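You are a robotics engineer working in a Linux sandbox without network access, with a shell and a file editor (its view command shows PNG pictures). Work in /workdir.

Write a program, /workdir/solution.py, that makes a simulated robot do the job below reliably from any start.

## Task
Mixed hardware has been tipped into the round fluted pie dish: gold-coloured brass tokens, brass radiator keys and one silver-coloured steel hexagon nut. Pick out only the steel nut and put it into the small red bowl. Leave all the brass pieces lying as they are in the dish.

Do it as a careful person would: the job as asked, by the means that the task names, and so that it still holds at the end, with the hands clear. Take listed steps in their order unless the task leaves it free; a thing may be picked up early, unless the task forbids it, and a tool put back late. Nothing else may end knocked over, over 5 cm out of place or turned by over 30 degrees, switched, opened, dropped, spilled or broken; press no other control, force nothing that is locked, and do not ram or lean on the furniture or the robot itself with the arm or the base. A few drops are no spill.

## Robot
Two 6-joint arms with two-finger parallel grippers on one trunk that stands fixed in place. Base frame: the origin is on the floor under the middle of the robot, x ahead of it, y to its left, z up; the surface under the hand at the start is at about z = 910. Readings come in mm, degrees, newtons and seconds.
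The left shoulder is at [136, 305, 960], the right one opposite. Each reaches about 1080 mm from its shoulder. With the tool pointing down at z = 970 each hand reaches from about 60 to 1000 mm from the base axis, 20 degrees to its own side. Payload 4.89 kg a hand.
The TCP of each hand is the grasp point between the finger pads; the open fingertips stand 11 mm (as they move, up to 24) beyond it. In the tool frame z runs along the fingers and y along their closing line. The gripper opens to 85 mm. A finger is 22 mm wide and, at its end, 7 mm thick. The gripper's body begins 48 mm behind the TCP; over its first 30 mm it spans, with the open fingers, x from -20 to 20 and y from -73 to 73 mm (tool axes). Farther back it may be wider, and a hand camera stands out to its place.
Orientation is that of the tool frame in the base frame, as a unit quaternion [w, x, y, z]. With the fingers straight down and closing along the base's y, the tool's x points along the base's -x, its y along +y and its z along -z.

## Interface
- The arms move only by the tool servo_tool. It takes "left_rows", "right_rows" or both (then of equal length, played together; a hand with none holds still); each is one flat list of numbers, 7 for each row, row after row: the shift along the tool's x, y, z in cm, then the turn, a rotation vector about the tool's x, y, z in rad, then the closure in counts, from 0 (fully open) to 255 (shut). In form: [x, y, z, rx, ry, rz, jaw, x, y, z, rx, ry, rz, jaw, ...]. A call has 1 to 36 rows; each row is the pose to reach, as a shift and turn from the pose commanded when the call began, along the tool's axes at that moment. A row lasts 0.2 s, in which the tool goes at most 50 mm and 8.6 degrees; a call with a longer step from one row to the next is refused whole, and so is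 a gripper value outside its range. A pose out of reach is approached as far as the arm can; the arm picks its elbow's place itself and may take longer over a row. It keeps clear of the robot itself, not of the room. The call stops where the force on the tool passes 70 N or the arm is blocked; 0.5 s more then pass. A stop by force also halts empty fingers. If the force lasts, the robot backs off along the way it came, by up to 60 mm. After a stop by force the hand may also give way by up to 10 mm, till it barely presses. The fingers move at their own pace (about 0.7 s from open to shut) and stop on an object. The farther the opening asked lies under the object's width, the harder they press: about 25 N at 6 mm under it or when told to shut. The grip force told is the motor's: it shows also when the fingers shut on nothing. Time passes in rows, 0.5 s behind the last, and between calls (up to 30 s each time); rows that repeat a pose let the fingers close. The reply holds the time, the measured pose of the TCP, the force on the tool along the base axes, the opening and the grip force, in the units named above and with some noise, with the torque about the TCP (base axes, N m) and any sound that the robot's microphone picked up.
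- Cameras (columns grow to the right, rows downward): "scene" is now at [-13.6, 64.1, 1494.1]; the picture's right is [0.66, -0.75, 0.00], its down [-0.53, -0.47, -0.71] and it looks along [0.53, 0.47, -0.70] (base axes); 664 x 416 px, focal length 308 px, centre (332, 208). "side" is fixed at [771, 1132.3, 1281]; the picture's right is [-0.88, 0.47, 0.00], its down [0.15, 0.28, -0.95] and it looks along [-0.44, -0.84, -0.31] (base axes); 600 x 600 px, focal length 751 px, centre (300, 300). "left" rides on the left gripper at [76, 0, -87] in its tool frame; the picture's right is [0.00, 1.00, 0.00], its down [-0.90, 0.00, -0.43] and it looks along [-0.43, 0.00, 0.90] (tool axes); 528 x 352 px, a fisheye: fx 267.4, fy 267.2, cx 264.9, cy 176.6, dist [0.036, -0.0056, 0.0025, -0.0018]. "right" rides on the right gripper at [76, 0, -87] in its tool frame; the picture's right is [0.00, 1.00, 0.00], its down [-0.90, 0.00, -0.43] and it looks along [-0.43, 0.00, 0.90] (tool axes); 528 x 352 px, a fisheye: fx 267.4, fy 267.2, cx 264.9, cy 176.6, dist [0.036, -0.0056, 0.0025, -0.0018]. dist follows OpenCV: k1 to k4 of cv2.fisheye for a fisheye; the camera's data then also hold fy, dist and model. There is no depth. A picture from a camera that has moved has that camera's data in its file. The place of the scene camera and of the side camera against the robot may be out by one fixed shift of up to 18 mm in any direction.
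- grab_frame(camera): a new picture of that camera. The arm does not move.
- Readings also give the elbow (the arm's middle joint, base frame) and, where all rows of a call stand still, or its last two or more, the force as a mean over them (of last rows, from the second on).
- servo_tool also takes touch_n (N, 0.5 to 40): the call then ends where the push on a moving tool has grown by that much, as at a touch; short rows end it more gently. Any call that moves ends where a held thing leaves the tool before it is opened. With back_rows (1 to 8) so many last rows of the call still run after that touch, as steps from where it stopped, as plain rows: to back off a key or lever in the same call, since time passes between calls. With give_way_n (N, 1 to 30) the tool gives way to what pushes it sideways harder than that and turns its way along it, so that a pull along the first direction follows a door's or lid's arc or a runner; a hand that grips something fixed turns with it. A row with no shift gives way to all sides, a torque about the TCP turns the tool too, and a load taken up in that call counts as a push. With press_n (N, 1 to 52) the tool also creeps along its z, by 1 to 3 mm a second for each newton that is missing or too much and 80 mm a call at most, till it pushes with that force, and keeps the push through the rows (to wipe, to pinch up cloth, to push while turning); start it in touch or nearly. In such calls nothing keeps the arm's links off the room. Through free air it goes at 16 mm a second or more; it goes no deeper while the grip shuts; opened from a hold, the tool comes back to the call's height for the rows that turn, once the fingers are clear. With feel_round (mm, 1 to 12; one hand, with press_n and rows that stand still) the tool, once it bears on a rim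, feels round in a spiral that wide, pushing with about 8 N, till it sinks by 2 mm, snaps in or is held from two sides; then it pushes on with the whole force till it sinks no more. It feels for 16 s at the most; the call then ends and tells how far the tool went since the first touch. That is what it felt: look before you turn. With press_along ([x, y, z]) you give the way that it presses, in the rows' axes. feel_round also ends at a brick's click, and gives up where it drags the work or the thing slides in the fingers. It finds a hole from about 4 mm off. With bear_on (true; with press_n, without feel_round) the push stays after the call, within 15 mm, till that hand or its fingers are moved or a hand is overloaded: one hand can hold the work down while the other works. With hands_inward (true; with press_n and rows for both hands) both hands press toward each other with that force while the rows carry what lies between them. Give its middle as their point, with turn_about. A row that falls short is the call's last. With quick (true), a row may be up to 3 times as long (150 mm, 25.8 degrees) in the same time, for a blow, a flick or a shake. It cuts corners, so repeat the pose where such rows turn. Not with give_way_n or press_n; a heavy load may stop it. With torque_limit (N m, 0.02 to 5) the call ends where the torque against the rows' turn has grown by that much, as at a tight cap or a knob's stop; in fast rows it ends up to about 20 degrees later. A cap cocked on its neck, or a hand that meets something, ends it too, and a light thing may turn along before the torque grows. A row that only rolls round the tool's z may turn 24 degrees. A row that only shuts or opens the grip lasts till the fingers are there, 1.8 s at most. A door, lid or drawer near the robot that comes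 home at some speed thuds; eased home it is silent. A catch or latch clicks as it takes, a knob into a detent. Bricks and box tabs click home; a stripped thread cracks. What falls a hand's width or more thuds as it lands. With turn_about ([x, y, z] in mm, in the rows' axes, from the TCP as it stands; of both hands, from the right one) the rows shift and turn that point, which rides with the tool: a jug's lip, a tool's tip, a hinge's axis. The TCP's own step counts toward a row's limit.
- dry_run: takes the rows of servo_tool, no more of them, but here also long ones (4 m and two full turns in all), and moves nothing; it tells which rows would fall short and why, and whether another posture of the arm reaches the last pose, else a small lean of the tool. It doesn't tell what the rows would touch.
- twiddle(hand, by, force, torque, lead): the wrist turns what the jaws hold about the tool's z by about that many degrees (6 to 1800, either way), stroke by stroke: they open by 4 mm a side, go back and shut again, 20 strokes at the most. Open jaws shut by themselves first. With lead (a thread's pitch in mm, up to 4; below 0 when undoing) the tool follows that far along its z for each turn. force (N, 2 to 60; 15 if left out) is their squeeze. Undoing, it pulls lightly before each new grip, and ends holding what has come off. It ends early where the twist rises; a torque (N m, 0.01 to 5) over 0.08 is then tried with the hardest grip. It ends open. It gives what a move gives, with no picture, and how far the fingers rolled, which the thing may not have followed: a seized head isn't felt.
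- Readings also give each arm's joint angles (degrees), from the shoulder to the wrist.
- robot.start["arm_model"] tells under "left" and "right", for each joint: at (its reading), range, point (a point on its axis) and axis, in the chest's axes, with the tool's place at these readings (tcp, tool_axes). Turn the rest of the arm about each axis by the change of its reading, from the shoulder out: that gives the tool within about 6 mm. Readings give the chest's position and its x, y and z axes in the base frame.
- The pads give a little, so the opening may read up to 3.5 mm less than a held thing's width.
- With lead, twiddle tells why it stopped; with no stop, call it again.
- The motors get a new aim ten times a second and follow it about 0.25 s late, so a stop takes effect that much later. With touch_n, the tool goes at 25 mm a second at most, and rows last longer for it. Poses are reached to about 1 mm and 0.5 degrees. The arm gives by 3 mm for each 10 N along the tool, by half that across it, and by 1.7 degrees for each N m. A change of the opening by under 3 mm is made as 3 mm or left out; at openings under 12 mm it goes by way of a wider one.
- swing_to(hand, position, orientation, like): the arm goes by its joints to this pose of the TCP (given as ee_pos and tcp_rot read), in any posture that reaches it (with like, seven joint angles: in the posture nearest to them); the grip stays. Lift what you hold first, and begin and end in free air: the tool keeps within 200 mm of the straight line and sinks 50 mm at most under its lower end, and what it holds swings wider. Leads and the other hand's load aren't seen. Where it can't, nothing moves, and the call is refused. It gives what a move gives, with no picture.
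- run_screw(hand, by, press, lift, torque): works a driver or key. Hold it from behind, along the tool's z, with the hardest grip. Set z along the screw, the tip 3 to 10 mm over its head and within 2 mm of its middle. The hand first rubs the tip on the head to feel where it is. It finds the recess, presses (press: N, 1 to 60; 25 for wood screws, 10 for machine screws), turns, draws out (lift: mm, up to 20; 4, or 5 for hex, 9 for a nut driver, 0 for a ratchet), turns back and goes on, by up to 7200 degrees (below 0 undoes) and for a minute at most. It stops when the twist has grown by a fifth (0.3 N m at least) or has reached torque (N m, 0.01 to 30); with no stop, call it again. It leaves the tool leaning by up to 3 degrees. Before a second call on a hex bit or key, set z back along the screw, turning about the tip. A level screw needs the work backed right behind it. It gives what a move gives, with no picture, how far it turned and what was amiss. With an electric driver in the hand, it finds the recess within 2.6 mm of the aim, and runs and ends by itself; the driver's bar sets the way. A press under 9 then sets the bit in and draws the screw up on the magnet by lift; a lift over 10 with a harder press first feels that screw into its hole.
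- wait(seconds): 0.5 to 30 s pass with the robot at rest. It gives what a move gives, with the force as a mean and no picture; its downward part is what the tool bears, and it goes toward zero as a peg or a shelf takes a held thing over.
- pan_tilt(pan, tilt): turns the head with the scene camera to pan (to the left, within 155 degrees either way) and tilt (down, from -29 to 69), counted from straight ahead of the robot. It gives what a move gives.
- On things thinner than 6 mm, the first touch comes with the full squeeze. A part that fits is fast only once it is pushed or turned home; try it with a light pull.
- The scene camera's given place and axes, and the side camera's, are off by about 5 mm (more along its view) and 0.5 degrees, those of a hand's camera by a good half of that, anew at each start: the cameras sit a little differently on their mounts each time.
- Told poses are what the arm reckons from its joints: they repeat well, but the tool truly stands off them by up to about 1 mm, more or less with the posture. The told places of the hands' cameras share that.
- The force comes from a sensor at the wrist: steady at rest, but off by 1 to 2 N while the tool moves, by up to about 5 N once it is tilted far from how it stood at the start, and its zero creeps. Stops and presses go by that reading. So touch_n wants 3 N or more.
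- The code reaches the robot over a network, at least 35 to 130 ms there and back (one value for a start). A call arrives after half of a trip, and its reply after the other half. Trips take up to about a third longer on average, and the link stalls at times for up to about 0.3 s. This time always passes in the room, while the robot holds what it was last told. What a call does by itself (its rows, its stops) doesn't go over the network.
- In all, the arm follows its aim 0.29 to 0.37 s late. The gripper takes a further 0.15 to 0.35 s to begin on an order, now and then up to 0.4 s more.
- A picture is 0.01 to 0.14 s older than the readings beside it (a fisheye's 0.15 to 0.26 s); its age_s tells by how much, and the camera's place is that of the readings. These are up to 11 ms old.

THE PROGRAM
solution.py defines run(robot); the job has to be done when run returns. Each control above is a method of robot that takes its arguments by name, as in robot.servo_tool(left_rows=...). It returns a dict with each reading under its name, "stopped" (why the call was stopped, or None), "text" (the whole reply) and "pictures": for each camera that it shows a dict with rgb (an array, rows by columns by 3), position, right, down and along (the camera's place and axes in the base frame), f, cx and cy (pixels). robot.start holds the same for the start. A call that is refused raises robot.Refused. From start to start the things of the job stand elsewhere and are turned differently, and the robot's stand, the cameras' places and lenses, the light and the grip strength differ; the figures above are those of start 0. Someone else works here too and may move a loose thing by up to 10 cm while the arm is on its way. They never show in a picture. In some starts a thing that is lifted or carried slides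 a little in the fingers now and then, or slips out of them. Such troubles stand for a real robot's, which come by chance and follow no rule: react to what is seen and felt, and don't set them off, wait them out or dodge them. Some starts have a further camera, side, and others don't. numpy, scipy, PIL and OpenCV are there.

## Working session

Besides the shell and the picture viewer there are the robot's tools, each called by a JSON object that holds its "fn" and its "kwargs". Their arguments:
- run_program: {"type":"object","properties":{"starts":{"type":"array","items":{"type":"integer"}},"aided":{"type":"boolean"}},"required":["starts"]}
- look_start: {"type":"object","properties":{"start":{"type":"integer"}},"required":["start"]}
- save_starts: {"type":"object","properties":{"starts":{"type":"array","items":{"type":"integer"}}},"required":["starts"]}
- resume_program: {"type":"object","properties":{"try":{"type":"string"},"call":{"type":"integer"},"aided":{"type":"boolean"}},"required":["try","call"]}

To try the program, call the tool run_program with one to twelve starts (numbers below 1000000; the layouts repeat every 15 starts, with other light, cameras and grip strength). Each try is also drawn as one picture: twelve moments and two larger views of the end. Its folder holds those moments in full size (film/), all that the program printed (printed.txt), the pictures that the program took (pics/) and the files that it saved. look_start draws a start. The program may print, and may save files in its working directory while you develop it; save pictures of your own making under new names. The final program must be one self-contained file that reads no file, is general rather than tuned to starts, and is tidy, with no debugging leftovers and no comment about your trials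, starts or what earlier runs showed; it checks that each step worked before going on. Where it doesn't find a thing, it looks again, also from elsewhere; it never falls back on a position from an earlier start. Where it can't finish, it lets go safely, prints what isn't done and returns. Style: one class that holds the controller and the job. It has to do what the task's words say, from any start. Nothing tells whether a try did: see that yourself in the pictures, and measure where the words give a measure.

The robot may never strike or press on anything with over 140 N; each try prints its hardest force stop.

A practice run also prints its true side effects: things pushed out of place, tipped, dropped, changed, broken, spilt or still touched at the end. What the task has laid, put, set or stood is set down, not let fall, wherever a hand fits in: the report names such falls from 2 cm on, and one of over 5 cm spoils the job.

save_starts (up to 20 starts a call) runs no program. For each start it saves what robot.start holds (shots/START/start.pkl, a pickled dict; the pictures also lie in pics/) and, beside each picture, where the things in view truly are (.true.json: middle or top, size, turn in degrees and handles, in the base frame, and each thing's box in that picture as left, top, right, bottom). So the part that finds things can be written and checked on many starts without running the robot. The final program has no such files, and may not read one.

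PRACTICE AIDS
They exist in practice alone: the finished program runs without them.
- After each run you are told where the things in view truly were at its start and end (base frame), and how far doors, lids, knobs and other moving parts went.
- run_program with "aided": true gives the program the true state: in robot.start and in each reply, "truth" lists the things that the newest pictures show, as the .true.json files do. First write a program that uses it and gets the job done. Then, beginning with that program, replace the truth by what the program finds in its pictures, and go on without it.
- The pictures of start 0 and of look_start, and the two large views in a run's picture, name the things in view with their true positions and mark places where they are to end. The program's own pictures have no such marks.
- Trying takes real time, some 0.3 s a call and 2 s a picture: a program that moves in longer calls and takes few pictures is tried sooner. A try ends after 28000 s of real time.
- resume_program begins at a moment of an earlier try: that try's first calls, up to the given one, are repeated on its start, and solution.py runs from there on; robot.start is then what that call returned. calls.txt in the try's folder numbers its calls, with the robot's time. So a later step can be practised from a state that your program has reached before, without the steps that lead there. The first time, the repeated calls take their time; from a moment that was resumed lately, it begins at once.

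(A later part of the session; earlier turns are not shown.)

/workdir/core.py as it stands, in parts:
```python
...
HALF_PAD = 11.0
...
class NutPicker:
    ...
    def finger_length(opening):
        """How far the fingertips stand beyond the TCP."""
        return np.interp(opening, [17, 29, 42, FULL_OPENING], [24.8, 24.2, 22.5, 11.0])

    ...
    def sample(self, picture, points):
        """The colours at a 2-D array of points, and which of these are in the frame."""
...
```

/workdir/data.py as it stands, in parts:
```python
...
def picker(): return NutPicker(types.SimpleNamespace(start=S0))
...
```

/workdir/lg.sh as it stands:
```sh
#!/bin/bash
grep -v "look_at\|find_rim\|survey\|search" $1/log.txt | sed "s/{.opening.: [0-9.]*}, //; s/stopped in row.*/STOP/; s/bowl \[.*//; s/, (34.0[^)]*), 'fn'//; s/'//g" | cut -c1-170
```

{"fn": "run_program", "kwargs": {"starts": [250,251,252,253,254,255], "aided": true}}

```text
start 250: the program ran to its end; ended at 114 s after 79 calls; force stops 0; side effects: none; picture: runs/012_start250/film.png
truly, at the start (base frame, mm): hex nut middle [679.0, -85.0, 920.0], turned -45.0 degrees; dip bowl middle [911.0, 32.0, 930.0], turned 156.0 degrees; radiator key middle [664.0, -11.0, 921.0], turned 95.0 degrees; dryer token middle [615.0, -63.0, 918.0], turned -45.0 degrees; dryer token middle [633.0, -131.0, 918.0], turned -45.0 degrees; pie dish middle [679.0, -85.0, 932.0], turned -45.0 degrees
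truly, at the end (base frame, mm): hex nut middle [912.0, 30.0, 918.0], turned 152.0 degrees; dip bowl middle [911.0, 32.0, 930.0], turned 156.0 degrees; bean measure middle [979.0, -53.0, 950.0], turned -45.0 degrees; coffee mill crank middle [1083.0, -48.0, 1106.0], turned to -0.0 degrees (shut 0.0, open 360.0); dryer token middle [725.0, -39.0, 918.0], turned -45.0 degrees; radiator key middle [752.0, -101.0, 921.0], turned -15.0 degrees; worktop sponge middle [1075.0, 99.0, 925.0]; radiator key middle [664.0, -11.0, 921.0], turned 95.0 degrees; pie dish middle [679.0, -85.0, 932.0], turned -45.0 degrees; coffee mill drawer middle [1116.0, 16.0, 941.0], slid to 0.0 (shut 0.0, open 85.0); hand coffee mill middle [1131.0, 0.0, 992.0], turned -135.0 degrees; dryer token middle [700.0, -148.0, 918.0], turned -45.0 degrees; kitchen scale tare button middle [798.0, -211.0, 929.0], slid to -0.0 (shut 0.0, open 2.0); dryer token middle [615.0, -63.0, 918.0], turned -45.0 degrees; kitchen scale middle [898.0, -233.0, 919.0], turned -135.0 degrees; dryer token middle [633.0, -130.0, 918.0], turned -45.0 degrees
truly, parts that move: coffee mill crank turns from 0 (shut) to 360 (open) degrees: -0 at the start, -0 to -0 on the way, -0 at the end; coffee mill drawer slides from 0 (shut) to 85 (open) mm: 0 at the start, 0 to 0 on the way, 0 at the end; kitchen scale tare button slides from 0 (shut) to 2 (open) mm: -0 at the start, -0 to -0 on the way, -0 at the end; bowl cupboard drawer slides from 0 (shut) to 400 (open) mm: 0 at the start, 0 to 0 on the way, 0 at the end; baking chest top drawer slides from 0 (shut) to 400 (open) mm: 0 at the start, 0 to 0 on the way, 0 at the end
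Done: the nut lies in the red bowl.
t 113.9 pics 24 picks 5

start 251: the program ran to its end; ended at 121 s after 78 calls; force stops 0; side effects: none; picture: runs/012_start251/film.png
truly, at the start (base frame, mm): hex nut middle [643.0, -120.0, 920.0], turned -45.0 degrees; dip bowl middle [826.0, 107.0, 930.0], turned 159.0 degrees; dryer token middle [598.0, -166.0, 918.0], turned -45.0 degrees; dryer token middle [580.0, -99.0, 918.0], turned -45.0 degrees; pie dish middle [643.0, -120.0, 932.0], turned -45.0 degrees; dryer token middle [665.0, -184.0, 918.0], turned -45.0 degrees; radiator key middle [628.0, -47.0, 921.0], turned 95.0 degrees; radiator key middle [716.0, -137.0, 921.0], turned -15.0 degrees; dryer token middle [689.0, -74.0, 918.0], turned -45.0 degrees; kitchen scale tare button middle [763.0, -247.0, 929.0], slid to -0.0 (shut 0.0, open 2.0); lettuce heart middle [614.0, -422.0, 933.0], turned -37.0 degrees; lettuce heart middle [560.0, -476.0, 933.0], turned -51.0 degrees; wooden spoon middle [774.0, -366.0, 916.0], turned -45.0 degrees; kitchen scale middle [863.0, -269.0, 919.0], turned -135.0 degrees; bowl cupboard drawer middle [592.0, -241.0, 755.0], slid to 0.0 (shut 0.0, open 400.0)
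truly, at the end (base frame, mm): hex nut middle [827.0, 105.0, 918.0], turned -56.0 degrees; dip bowl middle [826.0, 107.0, 930.0], turned 159.0 degrees; bean measure middle [944.0, -88.0, 950.0], turned -45.0 degrees; worktop sponge middle [1039.0, 64.0, 925.0]; dryer token middle [689.0, -74.0, 918.0], turned -45.0 degrees; coffee mill crank middle [1047.0, -84.0, 1106.0], turned to -0.0 degrees (shut 0.0, open 360.0); radiator key middle [628.0, -47.0, 921.0], turned 95.0 degrees; radiator key middle [716.0, -137.0, 921.0], turned -15.0 degrees; coffee mill drawer middle [1081.0, -20.0, 941.0], slid to 0.0 (shut 0.0, open 85.0); pie dish middle [643.0, -120.0, 932.0], turned -45.0 degrees; hand coffee mill middle [1096.0, -35.0, 992.0], turned -135.0 degrees; dryer token middle [580.0, -99.0, 918.0], turned -45.0 degrees; glass middle [1153.0, 120.0, 955.0], turned -45.0 degrees; dryer token middle [665.0, -184.0, 918.0], turned -45.0 degrees; dryer token middle [599.0, -166.0, 918.0], turned -43.0 degrees; kitchen scale tare button middle [763.0, -247.0, 929.0], slid to -0.0 (shut 0.0, open 2.0)
truly, parts that move: kitchen scale tare button slides from 0 (shut) to 2 (open) mm: -0 at the start, -0 to -0 on the way, -0 at the end; bowl cupboard drawer slides from 0 (shut) to 400 (open) mm: 0 at the start, 0 to 0 on the way, 0 at the end; coffee mill crank turns from 0 (shut) to 360 (open) degrees: -0 at the start, -0 to -0 on the way, -0 at the end; coffee mill drawer slides from 0 (shut) to 85 (open) mm: 0 at the start, 0 to 0 on the way, 0 at the end; baking chest top drawer slides from 0 (shut) to 400 (open) mm: 0 at the start, 0 to 0 on the way, 0 at the end
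Done: the nut lies in the red bowl.
t 120.5 pics 24 picks 5

start 252: the program ran to its end; ended at 122 s after 78 calls; force stops 0; side effects: none; picture: runs/012_start252/film.png
truly, at the start (base frame, mm): hex nut middle [679.0, -85.0, 920.0], turned -45.0 degrees; dip bowl middle [837.0, 177.0, 930.0], turned 86.0 degrees; dryer token middle [633.0, -131.0, 918.0], turned -45.0 degrees; dryer token middle [615.0, -64.0, 918.0], turned -45.0 degrees; pie dish middle [679.0, -85.0, 932.0], turned -45.0 degrees; dryer token middle [700.0, -148.0, 918.0], turned -45.0 degrees; radiator key middle [664.0, -12.0, 921.0], turned 95.0 degrees; radiator key middle [752.0, -101.0, 921.0], turned -15.0 degrees; dryer token middle [725.0, -39.0, 918.0], turned -45.0 degrees; lettuce heart middle [649.0, -387.0, 933.0], turned -37.0 degrees; kitchen scale tare button middle [798.0, -211.0, 929.0], slid to -0.0 (shut 0.0, open 2.0); lettuce heart middle [596.0, -440.0, 933.0], turned -51.0 degrees; wooden spoon middle [809.0, -331.0, 916.0], turned -45.0 degrees; bowl cupboard drawer middle [627.0, -206.0, 755.0], slid to 0.0 (shut 0.0, open 400.0)
truly, at the end (base frame, mm): hex nut middle [836.0, 174.0, 918.0], turned -45.0 degrees; dip bowl middle [837.0, 177.0, 930.0], turned 86.0 degrees; dryer token middle [725.0, -39.0, 918.0], turned -45.0 degrees; worktop sponge middle [1075.0, 99.0, 925.0]; bean measure middle [979.0, -53.0, 950.0], turned -45.0 degrees; radiator key middle [664.0, -12.0, 921.0], turned 95.0 degrees; coffee mill crank middle [1083.0, -49.0, 1106.0], turned to -0.0 degrees (shut 0.0, open 360.0); radiator key middle [752.0, -101.0, 921.0], turned -15.0 degrees; pie dish middle [679.0, -85.0, 932.0], turned -45.0 degrees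; coffee mill drawer middle [1116.0, 15.0, 941.0], slid to 0.0 (shut 0.0, open 85.0); dryer token middle [615.0, -64.0, 918.0], turned -45.0 degrees; hand coffee mill middle [1131.0, 0.0, 992.0], turned -135.0 degrees; glass middle [1188.0, 156.0, 955.0], turned -45.0 degrees; dryer token middle [700.0, -148.0, 918.0], turned -45.0 degrees; dryer token middle [633.0, -131.0, 918.0], turned -45.0 degrees; baking chest top drawer middle [1052.0, 219.0, 755.0], slid to 0.0 (shut 0.0, open 400.0)
truly, parts that move: kitchen scale tare button slides from 0 (shut) to 2 (open) mm: -0 at the start, -0 to -0 on the way, -0 at the end; bowl cupboard drawer slides from 0 (shut) to 400 (open) mm: 0 at the start, 0 to 0 on the way, 0 at the end; coffee mill crank turns from 0 (shut) to 360 (open) degrees: -0 at the start, -0 to -0 on the way, -0 at the end; coffee mill drawer slides from 0 (shut) to 85 (open) mm: 0 at the start, 0 to 0 on the way, 0 at the end; baking chest top drawer slides from 0 (shut) to 400 (open) mm: 0 at the start, 0 to 0 on the way, 0 at the end
Done: the nut lies in the red bowl.
t 122.3 pics 24 picks 5

start 253: the program ran to its end; ended at 220 s after 141 calls; force stops 0; side effects: none; picture: runs/012_start253/film.png
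truly, at the start (base frame, mm): hex nut middle [679.0, -85.0, 920.0], turned -45.0 degrees; dip bowl middle [913.0, 77.0, 930.0], turned -50.0 degrees; dryer token middle [633.0, -131.0, 918.0], turned -45.0 degrees; dryer token middle [615.0, -64.0, 918.0], turned -45.0 degrees; pie dish middle [679.0, -85.0, 932.0], turned -45.0 degrees; dryer token middle [700.0, -148.0, 918.0], turned -45.0 degrees; radiator key middle [664.0, -12.0, 921.0], turned 95.0 degrees; lettuce heart middle [649.0, -387.0, 933.0], turned -37.0 degrees; lettuce heart middle [596.0, -440.0, 933.0], turned -51.0 degrees; dryer token middle [725.0, -39.0, 918.0], turned -45.0 degrees; radiator key middle [752.0, -101.0, 921.0], turned -15.0 degrees
truly, at the end (base frame, mm): hex nut middle [782.0, 3.0, 913.0], turned 34.0 degrees; dip bowl middle [913.0, 77.0, 930.0], turned -50.0 degrees; dryer token middle [725.0, -39.0, 918.0], turned -45.0 degrees; radiator key middle [752.0, -102.0, 921.0], turned -15.0 degrees; radiator key middle [664.0, -12.0, 921.0], turned 95.0 degrees; pie dish middle [679.0, -85.0, 932.0], turned -45.0 degrees; dryer token middle [700.0, -149.0, 918.0], turned -45.0 degrees; bean measure middle [979.0, -53.0, 950.0], turned -45.0 degrees; dryer token middle [615.0, -64.0, 918.0], turned -45.0 degrees; dryer token middle [638.0, -129.0, 918.0], turned -44.0 degrees; kitchen scale tare button middle [798.0, -211.0, 929.0], slid to -0.0 (shut 0.0, open 2.0); kitchen scale middle [898.0, -233.0, 919.0], turned -135.0 degrees; worktop sponge middle [1075.0, 99.0, 925.0]; coffee mill crank middle [1083.0, -49.0, 1106.0], turned to -0.0 degrees (shut 0.0, open 360.0); hand coffee mill middle [1131.0, 0.0, 992.0], turned -135.0 degrees; bowl cupboard drawer middle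 [627.0, -206.0, 755.0], slid to 0.0 (shut 0.0, open 400.0)
truly, parts that move: coffee mill crank turns from 0 (shut) to 360 (open) degrees: -0 at the start, -0 to -0 on the way, -0 at the end; coffee mill drawer slides from 0 (shut) to 85 (open) mm: 0 at the start, 0 to 0 on the way, 0 at the end; kitchen scale tare button slides from 0 (shut) to 2 (open) mm: -0 at the start, -0 to -0 on the way, -0 at the end; bowl cupboard drawer slides from 0 (shut) to 400 (open) mm: 0 at the start, 0 to 0 on the way, 0 at the end
Not done: the nut is not known to be in the red bowl, as it could not be brought there.
t 219.7 pics 40 picks 10

start 254: the program ran to its end; ended at 144 s after 79 calls; force stops 0; side effects: none; picture: runs/012_start254/film.png
truly, at the start (base frame, mm): hex nut middle [714.0, -49.0, 920.0], turned -45.0 degrees; dip bowl middle [826.0, 223.0, 930.0], turned -44.0 degrees; dryer token middle [651.0, -28.0, 918.0], turned -45.0 degrees; dryer token middle [668.0, -95.0, 918.0], turned -45.0 degrees; radiator key middle [699.0, 24.0, 921.0], turned 95.0 degrees; pie dish middle [714.0, -49.0, 932.0], turned -45.0 degrees; dryer token middle [760.0, -4.0, 918.0], turned -45.0 degrees
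truly, at the end (base frame, mm): hex nut middle [720.0, 35.0, 920.0], turned 107.0 degrees; dip bowl middle [826.0, 223.0, 930.0], turned -44.0 degrees; radiator key middle [699.0, 24.0, 921.0], turned 95.0 degrees; dryer token middle [760.0, -4.0, 918.0], turned -45.0 degrees; pie dish middle [714.0, -50.0, 932.0], turned -45.0 degrees; dryer token middle [651.0, -28.0, 918.0], turned -45.0 degrees; radiator key middle [787.0, -66.0, 921.0], turned -15.0 degrees; dryer token middle [668.0, -95.0, 918.0], turned -45.0 degrees; dryer token middle [735.0, -113.0, 918.0], turned -45.0 degrees; bean measure middle [1015.0, -18.0, 950.0], turned -45.0 degrees; bowl cupboard drawer middle [663.0, -171.0, 755.0], slid to 0.0 (shut 0.0, open 400.0); kitchen scale middle [933.0, -198.0, 919.0], turned -135.0 degrees; wooden spoon middle [844.0, -296.0, 916.0], turned -45.0 degrees; lettuce heart middle [684.0, -352.0, 933.0], turned -37.0 degrees; worktop sponge middle [1110.0, 134.0, 925.0]; coffee mill crank middle [1118.0, -13.0, 1106.0], turned to -0.0 degrees (shut 0.0, open 360.0)
truly, parts that move: coffee mill crank turns from 0 (shut) to 360 (open) degrees: -0 at the start, -0 to -0 on the way, -0 at the end; kitchen scale tare button slides from 0 (shut) to 2 (open) mm: -0 at the start, -0 to -0 on the way, -0 at the end; bowl cupboard drawer slides from 0 (shut) to 400 (open) mm: 0 at the start, 0 to 0 on the way, 0 at the end
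Not done: the nut is not known to be in the red bowl, as it could not be brought there.
t 144.3 pics 23 picks 10

start 255: the program ran to its end; ended at 111 s after 81 calls; force stops 0; side effects: none; picture: runs/012_start255/film.png
truly, at the start (base frame, mm): hex nut middle [490.0, 420.0, 920.0], turned 0.0 degrees; dip bowl middle [464.0, 685.0, 930.0], turned -143.0 degrees; radiator key middle [428.0, 461.0, 921.0], turned 140.0 degrees; dryer token middle [430.0, 390.0, 918.0], turned 0.0 degrees; pie dish middle [490.0, 420.0, 932.0], turned 0.0 degrees; dryer token middle [490.0, 485.0, 918.0], turned 0.0 degrees; dryer token middle [490.0, 355.0, 918.0], turned 0.0 degrees; radiator key middle [553.0, 460.0, 921.0], turned 30.0 degrees; dryer token middle [550.0, 390.0, 918.0], turned 0.0 degrees; fridge door middle [528.0, -344.0, 1262.0], turned to 0.0 degrees (shut 0.0, open 112.0); lettuce heart middle [682.0, 110.0, 933.0], turned -6.0 degrees; kitchen scale tare button middle [664.0, 415.0, 929.0], slid to -0.0 (shut 0.0, open 2.0); lettuce heart middle [682.0, 185.0, 933.0], turned 8.0 degrees
truly, at the end (base frame, mm): hex nut middle [467.0, 687.0, 918.0], turned 10.0 degrees; dip bowl middle [464.0, 685.0, 930.0], turned -143.0 degrees; bean measure middle [680.0, 655.0, 950.0], turned 0.0 degrees; dryer token middle [490.0, 485.0, 918.0], turned 0.0 degrees; worktop sponge middle [640.0, 830.0, 925.0]; radiator key middle [428.0, 461.0, 921.0], turned 140.0 degrees; coffee mill crank middle [750.0, 731.0, 1106.0], turned to -0.0 degrees (shut 0.0, open 360.0); radiator key middle [553.0, 460.0, 921.0], turned 30.0 degrees; pie dish middle [490.0, 420.0, 932.0], turned 0.0 degrees; coffee mill drawer middle [728.0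, 800.0, 941.0], slid to 0.0 (shut 0.0, open 85.0); hand coffee mill middle [750.0, 800.0, 992.0], turned -90.0 degrees; dryer token middle [430.0, 390.0, 918.0], turned 0.0 degrees; dryer token middle [550.0, 390.0, 918.0], turned 0.0 degrees; glass middle [680.0, 950.0, 955.0], turned 0.0 degrees; kitchen scale tare button middle [664.0, 415.0, 929.0], slid to -0.0 (shut 0.0, open 2.0); dryer token middle [490.0, 355.0, 918.0], turned 0.0 degrees
truly, parts that move: fridge door turns from 0 (shut) to 112 (open) degrees: 0 at the start, 0 to 0 on the way, 0 at the end; kitchen scale tare button slides from 0 (shut) to 2 (open) mm: -0 at the start, -0 to -0 on the way, -0 at the end; coffee mill crank turns from 0 (shut) to 360 (open) degrees: -0 at the start, -0 to -0 on the way, -0 at the end; coffee mill drawer slides from 0 (shut) to 85 (open) mm: 0 at the start, 0 to 0 on the way, 0 at the end; bowl cupboard drawer slides from 0 (shut) to 400 (open) mm: 0 at the start, 0 to 0 on the way, 0 at the end; baking chest top drawer slides from 0 (shut) to 400 (open) mm: 0 at the start, 0 to 0 on the way, 0 at the end
Done: the nut lies in the red bowl.
t 110.7 pics 26 picks 5
```

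```bash
cd /workdir && ./lg.sh runs/012_start253 | grep -v "^.\{8\} play\|find_nut" | tail -90 | cut -c1-220
```

```text
  20.5  snap 4 left true nut [679.0, -85.0, 966.0] 0 
  20.5 pick ([674.4, -81.0, 917.0], {opening: 85.2}) -> True 
  20.5 plan ([904.8, 79.9, 914.0], (28.0,)) -> {cost: 2.5, tips: [906.7, 79.1, 915.9], axes: [-22.0, -10.0], opening: 28.0, crowded: 0.0} 
  25.3 DROPPED at [ 619.9 -140. ]
  25.3 place () -> None 
  26.8  snap 5 left true nut [628.0, -160.0, 920.0] 180 
  26.8 plan ([623.9, -156.6, 917.0], (34.0, 28.0, 24.0), 729) -> {cost: 5.8, tips: [623.9, -156.6, 917.0], axes: [-126.0, 0.0], opening: 28.0, crowded: 0.0} 
  32.1  snap 6 left true nut [628.0, -160.0, 920.0] 180 
  32.1 calibrate ({opening: 28.1},) -> None None
  36.3 touch_down ([631.4, -153.1, 917.0],) -> 919.3 
  36.3  snap 7 left true nut [628.0, -160.0, 920.0] 180 
  40.3  snap 8 left true nut [627.0, -159.0, 963.0] 180 
  40.3 pick ([623.9, -156.6, 917.0], {opening: 85.2}) -> True 
  40.3 plan ([904.8, 79.9, 914.0], (28.0,)) -> {cost: 2.5, tips: [906.7, 79.1, 915.9], axes: [-22.0, -10.0], opening: 28.0, crowded: 0.0} 
  44.5 DROPPED at [ 643.  -164.4]
  44.5 place () -> None 
  47.8  snap 9 left true nut [641.0, -165.0, 920.0] 180 
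  47.8 plan ([635.9, -160.9, 917.0], (34.0, 28.0, 24.0), 881) -> {cost: 3.1, tips: [636.4, -159.0, 917.0], axes: [-105.0, 0.0], opening: 34.0, crowded: 0.0} 
  52.9  snap 10 left true nut [641.0, -165.0, 920.0] 180 
  52.9 calibrate ({opening: 34.1},) -> None None
  57.2 touch_down ([642.4, -155.0, 917.0],) -> 918.9 
  57.2  snap 11 left true nut [641.0, -165.0, 920.0] 180 
  61.4  snap 12 left true nut [640.0, -166.0, 963.0] 180 
  61.4 pick ([635.9, -160.9, 917.0], {opening: 85.2}) -> True 
  61.4 plan ([904.8, 79.9, 914.0], (28.0,)) -> {cost: 2.5, tips: [906.7, 79.1, 915.9], axes: [-22.0, -10.0], opening: 28.0, crowded: 0.0} 
  65.6 DROPPED at [ 667.8 -131.7]
  65.6 place () -> None 
  68.4  snap 13 left true nut [663.0, -144.0, 920.0] 180 
  68.4 plan ([657.9, -140.1, 917.0], (34.0, 28.0, 24.0), 982) -> {cost: 0.2, tips: [659.3, -141.5, 917.0], axes: [-43.0, 0.0], opening: 34.0, crowded: 0.0} 
  71.9  snap 14 left true nut [663.0, -144.0, 920.0] 180 
  71.9 calibrate ({opening: 34.1},) -> None None
  76.6 touch_down ([658.8, -139.5, 917.0],) -> 916.0 
  76.6  snap 15 left true nut [663.0, -144.0, 920.0] 180 
  80.8  snap 16 left true nut [663.0, -144.0, 962.0] 180 
  80.8 pick ([657.9, -140.1, 917.0], {opening: 85.2}) -> True 
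  80.8 plan ([904.8, 79.9, 914.0], (28.0,)) -> {cost: 2.5, tips: [906.7, 79.1, 915.9], axes: [-22.0, -10.0], opening: 28.0, crowded: 0.0} 
  86.4 DROPPED at [786.6   2.8]
  86.4 place () -> None 
  87.9  snap 17 left true nut [789.0, 16.0, 913.0] 0 
  87.9 plan ([783.7, 17.9, 910.0], (34.0, 28.0, 24.0), 428) -> {cost: 5.1, tips: [788.2, 21.8, 910.0], axes: [41.0, 0.0], opening: 34.0, crowded: 0.0} 
  93.0  snap 18 left true nut [789.0, 16.0, 913.0] 0 
  93.0 calibrate ({opening: 34.1},) -> None None
  97.7 touch_down ([787.7, 14.8, 910.0],) -> 909.0 
  97.7  snap 19 left true nut [789.0, 16.0, 913.0] 0 
 101.7  snap 20 left true nut [789.0, 17.0, 966.0] 0 
 107.1 touch_down ([787.7, 14.8, 910.0],) -> 910.1 
 108.6 pick ([783.7, 17.9, 910.0], {opening: 85.2}) -> False 
 113.0  snap 21 left true nut [789.0, 16.0, 913.0] 0 
 113.0 plan ([783.7, 16.9, 910.0], (34.0, 28.0, 24.0), 424) -> {cost: 10.9, tips: [788.3, 20.8, 910.0], axes: [41.0, 0.0], opening: 34.0, crowded: 0.0} 
 118.3  snap 22 left true nut [789.0, 16.0, 913.0] 0 
 118.3 calibrate ({opening: 34.1},) -> None None
 123.0 touch_down ([787.8, 15.3, 910.0],) -> 909.2 
 123.0  snap 23 left true nut [789.0, 16.0, 913.0] 0 
 127.0  snap 24 left true nut [789.0, 16.0, 966.0] 0 
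 132.4 touch_down ([787.8, 15.3, 910.0],) -> 910.1 
 134.0 pick ([783.7, 16.9, 910.0], {opening: 85.2}) -> False 
 138.5  snap 25 left true nut [789.0, 16.0, 913.0] 0 
 138.5 plan ([783.2, 18.6, 910.0], (34.0, 28.0, 24.0), 431) -> {cost: 12.5, tips: [787.8, 22.5, 910.0], axes: [41.0, 0.0], opening: 34.0, crowded: 0.0} 
 143.6  snap 26 left true nut [789.0, 16.0, 913.0] 0 
 143.6 calibrate ({opening: 33.6},) -> None None
 148.2 touch_down ([787.8, 16.0, 910.0],) -> 909.1 
 148.2  snap 27 left true nut [789.0, 16.0, 913.0] 0 
 152.2  snap 28 left true nut [789.0, 16.0, 966.0] 0 
 157.6 touch_down ([787.8, 16.0, 910.0],) -> 910.5 
 159.1 pick ([783.2, 18.6, 910.0], {opening: 85.2}) -> False 
 163.6  snap 29 left true nut [788.0, 17.0, 913.0] 0 
 163.6 plan ([782.0, 19.1, 910.0], (34.0, 28.0, 24.0), 452) -> {cost: 14.9, tips: [785.7, 20.6, 910.0], axes: [21.0, 0.0], opening: 34.0, crowded: 0.0} 
 168.2  snap 30 left true nut [788.0, 17.0, 913.0] 0 
 168.2 calibrate ({opening: 34.3},) -> None None
 170.3 touch_down ([784.2, 16.1, 910.0],) -> 941.5 
 170.3  snap 31 left true nut [788.0, 17.0, 913.0] 0 
 174.7 pick ([782.0, 19.1, 910.0], {opening: 85.2}) -> False 
 178.2  snap 32 left true nut [788.0, 17.0, 913.0] 0 
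 178.2 plan ([781.8, 18.7, 910.0], (34.0, 28.0, 24.0), 448) -> {cost: 16.0, tips: [783.7, 24.3, 910.0], axes: [-109.0, 0.0], opening: 34.0, crowded: 0.0} 
 183.7  snap 33 left true nut [788.0, 17.0, 913.0] 0 
 183.7 calibrate ({opening: 33.6},) -> None None
 188.4 touch_down ([791.2, 29.8, 910.0],) -> 909.1 
 188.4  snap 34 left true nut [788.0, 17.0, 913.0] 0 
 189.9  snap 35 left true nut [788.0, 17.0, 913.0] 0 
 189.9 calibrate ({opening: 33.6},) -> None None
 194.5 touch_down ([791.7, 29.8, 910.0],) -> 909.2 
 194.5  snap 36 left true nut [788.0, 17.0, 913.0] 0 
 198.9 pick ([781.8, 18.7, 910.0], {opening: 85.2}) -> False 
 203.6  snap 37 left true nut [786.0, 5.0, 913.0] 0 
 203.6 plan ([780.9, 8.2, 910.0], (34.0, 28.0, 24.0), 459) -> {cost: 26.7, tips: [784.8, 15.1, 910.0], axes: [-120.0, 0.0], opening: 34.0, crowded: 0.0} 
 209.3  snap 38 left true nut [786.0, 5.0, 913.0] 0 
 209.3 calibrate ({opening: 33.6},) -> None None
 213.8 touch_down ([791.8, 19.6, 910.0],) -> 909.2 
 213.8  snap 39 left true nut [786.0, 5.0, 913.0] 0 
 218.2 pick ([780.9, 8.2, 910.0], {opening: 85.2}) -> False 
```

```bash
cd /workdir && ./lg.sh runs/012_start254 | tail -70 | cut -c1-220
```

```text
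  72.2 find_nut ([716.3, 35.6, 917.0], 14, 917.0) -> [718.8, 38.1, 917.0] 
  76.1   play l 23 {touch_n: 4} [718.6  36.5 923.7] open 23.6 F [-0.4, -0.3, 0.8] STOP
  76.1 touch_down ([718.8, 36.1, 917.0],) -> 923.7 
  76.1 pick ([716.3, 35.6, 917.0], {opening: 85.2}) -> False 
  77.5   play l 3  [718.5  36.7 962.9] open 23.6 F [0.0, 0.0, 0.0] 
  80.2   play l 10  [ 718.4   36.5 1066.9] open 85.2 F [0.2, -0.5, -0.6] 
  80.2  snap 13 left true nut [720.0, 35.0, 920.0] 180 
  80.2 find_nut ([718.6, 36.5, 923.7], 170, 914.0) -> [716.6, 34.5, 914.0] 
  80.2 find_nut ([716.6, 34.5, 914.0], 15, 917.0) -> [716.1, 35.0, 917.0] 
  80.2 plan ([716.1, 35.0, 917.0], (34.0, 28.0, 24.0), 1426) -> {cost: 51.6, tips: [716.1, 35.0, 917.0], axes: [-90.0, 0.0], opening: 24.0, crowded: 0.0} 
  82.8   play l 2  [ 718.4   36.5 1066.9] open 23.6 F [0.1, -0.4, -0.7] 
  85.6   play l 10  [716.5  34.7 963.3] open 23.6 F [-0.2, -0.1, 0.5] 
  85.6  snap 14 left true nut [720.0, 35.0, 920.0] 180 
  85.6 find_nut ([716.1, 35.0, 917.0], 14, 917.0) -> [717.1, 38.5, 917.0] 
  89.3   play l 23 {touch_n: 4} [717.   38.4 924. ] open 23.6 F [-0.2, -0.8, 1.1] STOP
  89.3 touch_down ([717.1, 38.5, 917.0],) -> 924.0 
  89.3 pick ([716.1, 35.0, 917.0], {opening: 85.2}) -> False 
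  90.9   play l 3  [717.   38.3 962.8] open 23.6 F [-0.1, 0.0, -0.7] 
  93.7   play l 10  [ 717.3   37.9 1066.9] open 85.2 F [-0.1, 0.1, -0.8] 
  93.7  snap 15 left true nut [720.0, 35.0, 920.0] 180 
  93.7 find_nut ([717.0, 38.4, 924.0], 170, 914.0) -> [717.0, 34.4, 914.0] 
  93.7 find_nut ([717.0, 34.4, 914.0], 15, 917.0) -> [716.0, 34.9, 917.0] 
  93.7 plan ([716.0, 34.9, 917.0], (34.0, 28.0, 24.0), 1442) -> {cost: 49.7, tips: [716.0, 32.9, 917.0], axes: [-90.0, 0.0], opening: 24.0, crowded: 0.0} 
  96.2   play l 2  [ 717.4   37.9 1066.7] open 24.0 F [-0.3, 0.1, -0.5] 
  99.0   play l 10  [715.5  34.  963.6] open 24.0 F [-0.8, -0.2, 0.2] 
  99.0  snap 16 left true nut [720.0, 35.0, 920.0] 180 
  99.0 find_nut ([716.0, 34.9, 917.0], 14, 917.0) -> [718.5, 36.9, 917.0] 
 102.7   play l 23 {touch_n: 4} [718.9  35.  923.6] open 24.0 F [-0.4, -0.1, 1.1] STOP
 102.7 touch_down ([718.5, 34.9, 917.0],) -> 923.6 
 102.7 pick ([716.0, 34.9, 917.0], {opening: 85.2}) -> False 
 104.1   play l 3  [718.9  34.7 963.1] open 24.0 F [-0.2, -0.1, -0.6] 
 106.9   play l 10  [ 718.5   34.6 1067.3] open 85.2 F [-1.1, -0.1, -0.5] 
 106.9  snap 17 left true nut [720.0, 35.0, 920.0] 180 
 106.9 find_nut ([718.9, 35.0, 923.6], 170, 914.0) -> [716.9, 34.0, 914.0] 
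 106.9 find_nut ([716.9, 34.0, 914.0], 15, 917.0) -> [715.9, 34.5, 917.0] 
 106.9 plan ([715.9, 34.5, 917.0], (34.0, 28.0, 24.0), 1441) -> {cost: 48.0, tips: [715.2, 32.6, 917.0], axes: [-110.0, 0.0], opening: 24.0, crowded: 0.0} 
 109.4   play l 2  [ 718.5   34.5 1067.2] open 23.6 F [-0.7, -0.2, -0.1] 
 112.8   play l 13  [715.4  33.4 962.6] open 23.6 F [0.1, -0.7, 0.3] 
 112.8  snap 18 left true nut [720.0, 35.0, 920.0] 180 
 112.8 find_nut ([715.9, 34.5, 917.0], 14, 917.0) -> [719.9, 39.0, 917.0] 
 116.6   play l 23 {touch_n: 4} [719.6  37.  923.7] open 23.6 F [-0.3, -0.3, 1.3] STOP
 116.6 touch_down ([719.2, 37.1, 917.0],) -> 923.7 
 116.6 pick ([715.9, 34.5, 917.0], {opening: 85.2}) -> False 
 117.9   play l 3  [719.4  37.2 962.8] open 23.6 F [-0.1, 0.1, -1.0] 
 121.3   play l 13  [ 719.    36.4 1067.4] open 84.8 F [-0.9, -0.2, 0.1] 
 121.3  snap 19 left true nut [720.0, 35.0, 920.0] 180 
 121.3 find_nut ([719.6, 37.0, 923.7], 170, 914.0) -> [717.6, 35.0, 914.0] 
 121.3 find_nut ([717.6, 35.0, 914.0], 15, 917.0) -> [716.6, 35.5, 917.0] 
 121.3 plan ([716.6, 35.5, 917.0], (34.0, 28.0, 24.0), 1415) -> {cost: 55.4, tips: [716.6, 33.5, 917.0], axes: [-90.0, 0.0], opening: 24.0, crowded: 0.0} 
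 123.7   play l 2  [ 719.1   36.5 1067.4] open 24.4 F [-1.1, -0.4, -0.1] 
 126.5   play l 10  [716.2  34.3 962.7] open 24.4 F [-0.6, -0.4, 0.5] 
 126.5  snap 20 left true nut [720.0, 35.0, 920.0] 180 
 126.5 find_nut ([716.6, 35.5, 917.0], 14, 917.0) -> [718.1, 38.0, 917.0] 
 130.3   play l 23 {touch_n: 4} [717.9  35.6 923.8] open 24.4 F [-0.4, -0.2, 1.2] STOP
 130.3 touch_down ([718.1, 36.0, 917.0],) -> 923.8 
 130.3 pick ([716.6, 35.5, 917.0], {opening: 84.8}) -> False 
 131.7   play l 3  [718.2  35.6 962.9] open 24.4 F [-0.3, -0.3, -0.8] 
 134.4   play l 10  [ 718.2   35.3 1066.8] open 85.2 F [-0.3, -0.5, -0.3] 
 134.4  snap 21 left true nut [720.0, 35.0, 920.0] 180 
 134.4 find_nut ([717.9, 35.6, 923.8], 170, 914.0) -> [716.9, 34.6, 914.0] 
 134.4 find_nut ([716.9, 34.6, 914.0], 15, 917.0) -> [716.4, 35.6, 917.0] 
 134.4 plan ([716.4, 35.6, 917.0], (34.0, 28.0, 24.0), 1421) -> {cost: 56.6, tips: [717.8, 31.8, 917.0], axes: [-70.0, 0.0], opening: 24.0, crowded: 0.0} 
 137.2   play l 2  [ 718.2   35.3 1066.8] open 23.6 F [-0.6, -0.2, -0.4] 
 139.3   play l 7  [717.   32.  963.2] open 23.6 F [0.1, -0.1, 0.8] 
 139.3  snap 22 left true nut [720.0, 35.0, 920.0] 180 
 139.3 find_nut ([716.4, 35.6, 917.0], 14, 917.0) -> [718.4, 37.6, 917.0] 
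 142.9   play l 23 {touch_n: 4} [719.9  34.1 923.7] open 23.6 F [-0.9, 0.0, 1.0] STOP
 142.9 touch_down ([719.8, 33.8, 917.0],) -> 923.7 
 142.9 pick ([716.4, 35.6, 917.0], {opening: 85.2}) -> False 
 144.3   play l 3  [720.1  34.1 963.6] open 23.6 F [-0.2, -0.8, -0.3] 
```

```bash
cd /workdir && cat dev.py; cat data.py; ls runs/012_start253/pics | grep png | tr '\n' ' '; echo; ls runs/012_start254/pics | grep png | tr '\n' ' '; echo; grep -h calibrate runs/0*/log.txt | awk '{print $NF, $(NF-1), $(NF-2), $(NF-3)}' | head -0; for d in runs/00[5-9]* runs/01*; do [ -f $d/log.txt ] && echo $d $(grep calibrate $d/log.txt | head -1 | cut -c1-120); done
```

```text
import pickle as _pk
class Dev(NutPicker):
    def __init__(s, robot):
        s.out=open('log.txt','w'); s.pics=[]; s.T={}
        super().__init__(robot); s.tr(robot.start)
    def tr(s,r):
        t=r.get('truth')
        if isinstance(t,dict): t=t.get('things',[])
        for x in t or []: s.T[x['name']]=x
    def say(s,*a):
        print(f"{s.state['clock']:6.1f}",*[np.round(x,1) if isinstance(x,(np.ndarray,float)) else x for x in a],file=s.out,flush=True)
    def play(s,hand,rows,**o):
        r=super().play(hand,rows,**o); t,a=s.pose(hand)
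        s.say('  play',hand[0],len(rows),o or '',t,'open',s.opening(hand),'F',s.state[hand+'_contact_force'],(s.state['stopped'] or '')[:110])
        if s.state['stopped'] and 'as much as was asked' not in s.state['stopped']: print('STOP',s.state['clock'],s.state['stopped'][:200])
        return r
    def adopt(s,c,reply):
        p=super().adopt(c,reply); s.tr(reply)
        if reply is not s.robot.start:
            s.pics.append(dict(pic=p,truth=dict(s.T),clock=s.state['clock'],dish=s.dish,bowl=s.bowl))
            n=s.T.get('hex nut',{})
            s.say(' snap',len(s.pics)-1,c,'true nut',n.get('centre'),n.get('tilt'),'bowl',s.T.get('dip bowl',{}).get('centre'))
        return p
    def run(s):
        try: super().run()
        finally:
            _pk.dump(s.pics,open('log.pkl','wb')); print('t',s.state['clock'],'pics',len(s.pics),'picks',getattr(s,'npick',0))
    def pick(s,*a):
        s.npick=getattr(s,'npick',0)+1
        return super().pick(*a)
def _wrap(name):
    f=getattr(Dev,name)
    def g(s,*a,**k):
        r=f(s,*a,**k)
        def sh(x):
            if isinstance(x,dict): return {k:(np.round(np.array(v,float),1).tolist() if k!='axes' else np.round([np.degrees(np.arctan2(-v[0,1],v[1,1])),np.degrees(np.arcsin(v[2,0]))]).tolist()) for k,v in x.items() if k in('cost','tips','opening','crowded','axes','rim')} or 'pic'
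            if isinstance(x,tuple): return tuple(sh(y) for y in x)
            if isinstance(x,np.ndarray) and x.ndim>1: return len(x)
            return np.round(x,1).tolist() if isinstance(x,(np.ndarray,float)) else x
        s.say(name,sh(a),'->',sh(r), s.camera_error if name=='calibrate' else (s.dish,s.bowl) if name=='survey' else '')
        return r
    setattr(Dev,name,g)
for _n in 'survey find_rim find_nut calibrate plan touch_down inside_bowl search pick place look_at'.split():
    if hasattr(Dev,_n): _wrap(_n)
def run(robot):
    Dev(robot).run()
import pickle,glob,numpy as np,types
from core import *
S0=pickle.load(open('shots/0/start.pkl','rb'))
def picker(): return NutPicker(types.SimpleNamespace(start=S0))
def entries(pat='runs/*/log.pkl'):
    """pictures in which the nut lies free, with truth"""
    for f in sorted(glob.glob(pat)):
        L=pickle.load(open(f,'rb'));n=picker()
        if L and 'st' in L[0]:
            L=[e for e in L if e['cam']=='left']
            e=L[0];n.state=e['st'];ax=n.pose('left')[1]
            n.mounts['left']=(ax.T@(e['pic']['position']-np.array(e['st']['left_ee_pos'])),ax.T@n.camera_axes(e['pic']))
        for k,e in enumerate(L):
            if 'st' in e:
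                n.state=e['st'];pic=n.adopt('left',{'pictures':{'left':e['pic']}})
            else: pic=e['pic']
            if 'hex nut' not in e['truth'] or 'tool' not in pic: continue
            yield f.split('/')[1].replace('_start','/')+f':{k}',pic,e['truth']
000_left.png 000_right.png 000_scene.png 000_side.png 004_left.png 006_left.png 010_left.png 012_left.png 017_left.png 023_left.png 027_left.png 030_left.png 034_left.png 041_left.png 045_left.png 047_left.png 052_left.png 058_left.png 062_left.png 065_left.png 069_left.png 075_left.png 079_left.png 082_left.png 086_left.png 094_left.png 097_left.png 100_left.png 104_left.png 111_left.png 115_left.png 118_left.png 122_left.png 129_left.png 133_left.png 135_left.png 142_left.png 145_left.png 148_left.png 150_left.png 152_left.png 159_left.png 162_left.png 165_left.png 
000_left.png 000_right.png 000_scene.png 000_side.png 002_left.png 005_left.png 008_left.png 011_left.png 015_left.png 021_left.png 026_left.png 031_left.png 035_left.png 040_left.png 044_left.png 049_left.png 053_left.png 058_left.png 062_left.png 067_left.png 071_left.png 076_left.png 080_left.png 085_left.png 089_left.png 094_left.png 098_left.png 
runs/005_start100
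runs/005_start103
runs/005_start105
runs/005_start107
runs/006_start107 13.0 calibrate ({'opening': 34.0},) -> None [-0.5 1.2 -0. ]
runs/007_start200 9.8 calibrate ({'opening': 33.6},) -> None [ 0.2 2. -0. ]
runs/007_start201 11.8 calibrate ({'opening': 33.9},) -> None [ 2.2 1.5 -0. ]
runs/007_start202 12.3 calibrate ({'opening': 34.0},) -> None [ 0.8 -0.8 -0. ]
runs/007_start203 9.8 calibrate ({'opening': 34.4},) -> None [-1.2 -0. -0. ]
runs/007_start204 18.6 calibrate ({'opening': 33.6},) -> None [ 2.5 -1.8 -0. ]
runs/007_start205 10.4 calibrate ({'opening': 34.1},) -> None [-0.8 2.5 -0. ]
runs/007_start206 12.2 calibrate ({'opening': 33.7},) -> None [-1. 3.2 -0. ]
runs/007_start207 11.7 calibrate ({'opening': 34.0},) -> None [ 4.5 -1. -0. ]
runs/007_start208 10.2 calibrate ({'opening': 34.0},) -> None [-0.8 3.5 -0. ]
runs/007_start209 10.3 calibrate ({'opening': 33.7},) -> None [-0.8 0.2 -0. ]
runs/007_start210 9.5 calibrate ({'opening': 34.1},) -> None [-0. -3.2 -0. ]
runs/007_start211 11.0 calibrate ({'opening': 33.5},) -> None [ 2.2 2.8 -0. ]
runs/008_start220 10.9 calibrate ({'opening': 34.3},) -> None [ 1. -1. -0.]
runs/008_start221 10.6 calibrate ({'opening': 33.5},) -> None [-1.5 3. -0. ]
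runs/008_start222 11.9 calibrate ({'opening': 34.0},) -> None [-1.5 -1. -0. ]
runs/008_start223 12.4 calibrate ({'opening': 34.0},) -> None [ 2.2 -4.8 -0. ]
runs/009_start225
runs/010_start220 10.7 calibrate ({'opening': 34.3},) -> None [ 1. -1. -0.]
runs/010_start221 10.7 calibrate ({'opening': 33.5},) -> None [-1.5 3. -0. ]
runs/010_start222 12.5 calibrate ({'opening': 34.0},) -> None [-1.5 -1. -0. ]
runs/010_start224 12.3 calibrate ({'opening': 33.8},) -> None [ 1.5 1.8 -0. ]
runs/011_start229 15.1 calibrate ({'opening': 33.7},) -> None [-0.8 1.8 -0. ]
runs/011_start235 19.1 calibrate ({'opening': 34.0},) -> None [-0.2 1.8 -0. ]
runs/011_start240 17.1 calibrate ({'opening': 34.0},) -> None [ 1.5 1.8 -0. ]
runs/012_start250 10.8 calibrate ({'opening': 34.6},) -> None [-2.2 -0.5 -0. ]
runs/012_start251 12.6 calibrate ({'opening': 34.0},) -> None [ 2.5 0.8 -0. ]
runs/012_start252 13.4 calibrate ({'opening': 34.1},) -> None [-0. 0.2 -0. ]
runs/012_start253 11.8 calibrate ({'opening': 34.1},) -> None None
runs/012_start254 10.7 calibrate ({'opening': 34.4},) -> None [-1.5 -2.8 -0. ]
runs/012_start255 10.1 calibrate ({'opening': 33.6},) -> None [ 2.2 -0.8 -0. ]
```

```bash
cd /workdir && cat > t20.py <<'E'
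import pickle,numpy as np,cv2
from data import *
from PIL import Image
L=pickle.load(open('runs/012_start253/log.pkl','rb'));M=pickle.load(open('runs/012_start254/log.pkl','rb'))
ims=[L[2]['pic']['rgb'],L[20]['pic']['rgb'],M[13]['pic']['rgb'],M[14]['pic']['rgb']]
o=np.vstack([np.hstack(ims[:2]),np.hstack(ims[2:])])
Image.fromarray(o).resize((int(o.shape[1]*1.5),int(o.shape[0]*1.5)),Image.LANCZOS).save('view_a.png')
n=picker()
def cal(picture):
        self=n
        half, end = picture["opening"] / 2, self.finger_length(picture["opening"])
        ticks = np.arange(-10, 10.1, 0.25)
        shifts = np.array([(x, y, 0) for x in ticks for y in ticks])
        contrasts = []
        for side in (-1, 1):
            front = [(HALF_PAD - 2, side * (half + y), end) for y in np.linspace(1.5, 5.5, 5)]
            inner = [(x, side * half, end) for x in np.linspace(-9, 9, 7)]
            for edge, outward in ((front, [0, 0, 1.5]), (inner, [0, -side, 0])):
                points = shifts[:, None] + np.array(edge)
                light, dark = (self.sample(picture, picture["tcp"] + place @ picture["tool"].T)[0]
                               .mean(axis=(1, 2)) for place in (points + outward, points - outward))
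                contrasts.append((light - dark) / 255)
        contrasts = np.array(contrasts)
        best = contrasts.sum(axis=0).argmax()
        return -shifts[best],contrasts[:,best].round(2)
for k,e in enumerate(L):
    if e['pic'].get('opening',99)<40 and e['pic']['opening']>20: print(k,e['pic']['opening'],cal(e['pic']))
E
python t20.py
```

```text
2 34.1 (array([-8.  ,  1.25, -0.  ]), array([0.18, 0.01, 0.36, 0.44], dtype=float32))
3 34.1 (array([ 5.  , -0.25, -0.  ]), array([ 0.  ,  0.25, -0.  ,  0.22], dtype=float32))
6 28.1 (array([-7.75, -1.  , -0.  ]), array([ 0.24,  0.34,  0.05, -0.01], dtype=float32))
7 28.1 (array([-6.5 ,  6.75, -0.  ]), array([0.09, 0.08, 0.19, 0.09], dtype=float32))
10 34.1 (array([-8. , -1.5, -0. ]), array([ 0.24,  0.47,  0.14, -0.03], dtype=float32))
11 34.1 (array([-10.  ,   8.75,  -0.  ]), array([0.07, 0.07, 0.14, 0.03], dtype=float32))
14 34.1 (array([-8.  ,  1.25, -0.  ]), array([ 0.14, -0.01,  0.33,  0.39], dtype=float32))
15 34.1 (array([ 4.25,  0.5 , -0.  ]), array([0.  , 0.13, 0.  , 0.25], dtype=float32))
18 34.1 (array([-8. , -1.5, -0. ]), array([ 0.21,  0.32,  0.1 , -0.04], dtype=float32))
19 34.1 (array([10. , -0.5, -0. ]), array([0.04, 0.09, 0.41, 0.13], dtype=float32))
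22 34.1 (array([-8.  , -1.25, -0.  ]), array([ 0.21,  0.31,  0.1 , -0.03], dtype=float32))
23 34.1 (array([10.  , -0.25, -0.  ]), array([0.2 , 0.11, 0.32, 0.12], dtype=float32))
26 33.6 (array([-8.  , -1.25, -0.  ]), array([ 0.21,  0.34,  0.11, -0.03], dtype=float32))
27 33.6 (array([10., -0., -0.]), array([0.28, 0.12, 0.37, 0.1 ], dtype=float32))
30 34.3 (array([-8. , -1.5, -0. ]), array([0.25, 0.35, 0.09, 0.03], dtype=float32))
31 34.3 (array([-8.  , -1.25, -0.  ]), array([0.37, 0.35, 0.13, 0.03], dtype=float32))
33 33.6 (array([-8.  ,  1.25, -0.  ]), array([ 0.03, -0.01,  0.23,  0.21], dtype=float32))
34 33.6 (array([ -0.75, -10.  ,  -0.  ]), array([0.01, 0.03, 0.06, 0.06], dtype=float32))
35 33.6 (array([-8.  ,  1.25, -0.  ]), array([ 0.08, -0.01,  0.25,  0.25], dtype=float32))
36 33.6 (array([ -0.25, -10.  ,  -0.  ]), array([0.02, 0.06, 0.06, 0.06], dtype=float32))
38 33.6 (array([-8.  ,  1.25, -0.  ]), array([0.  , 0.04, 0.18, 0.15], dtype=float32))
39 33.6 (array([-8.  ,  6.75, -0.  ]), array([0.05, 0.05, 0.1 , 0.01], dtype=float32))
```

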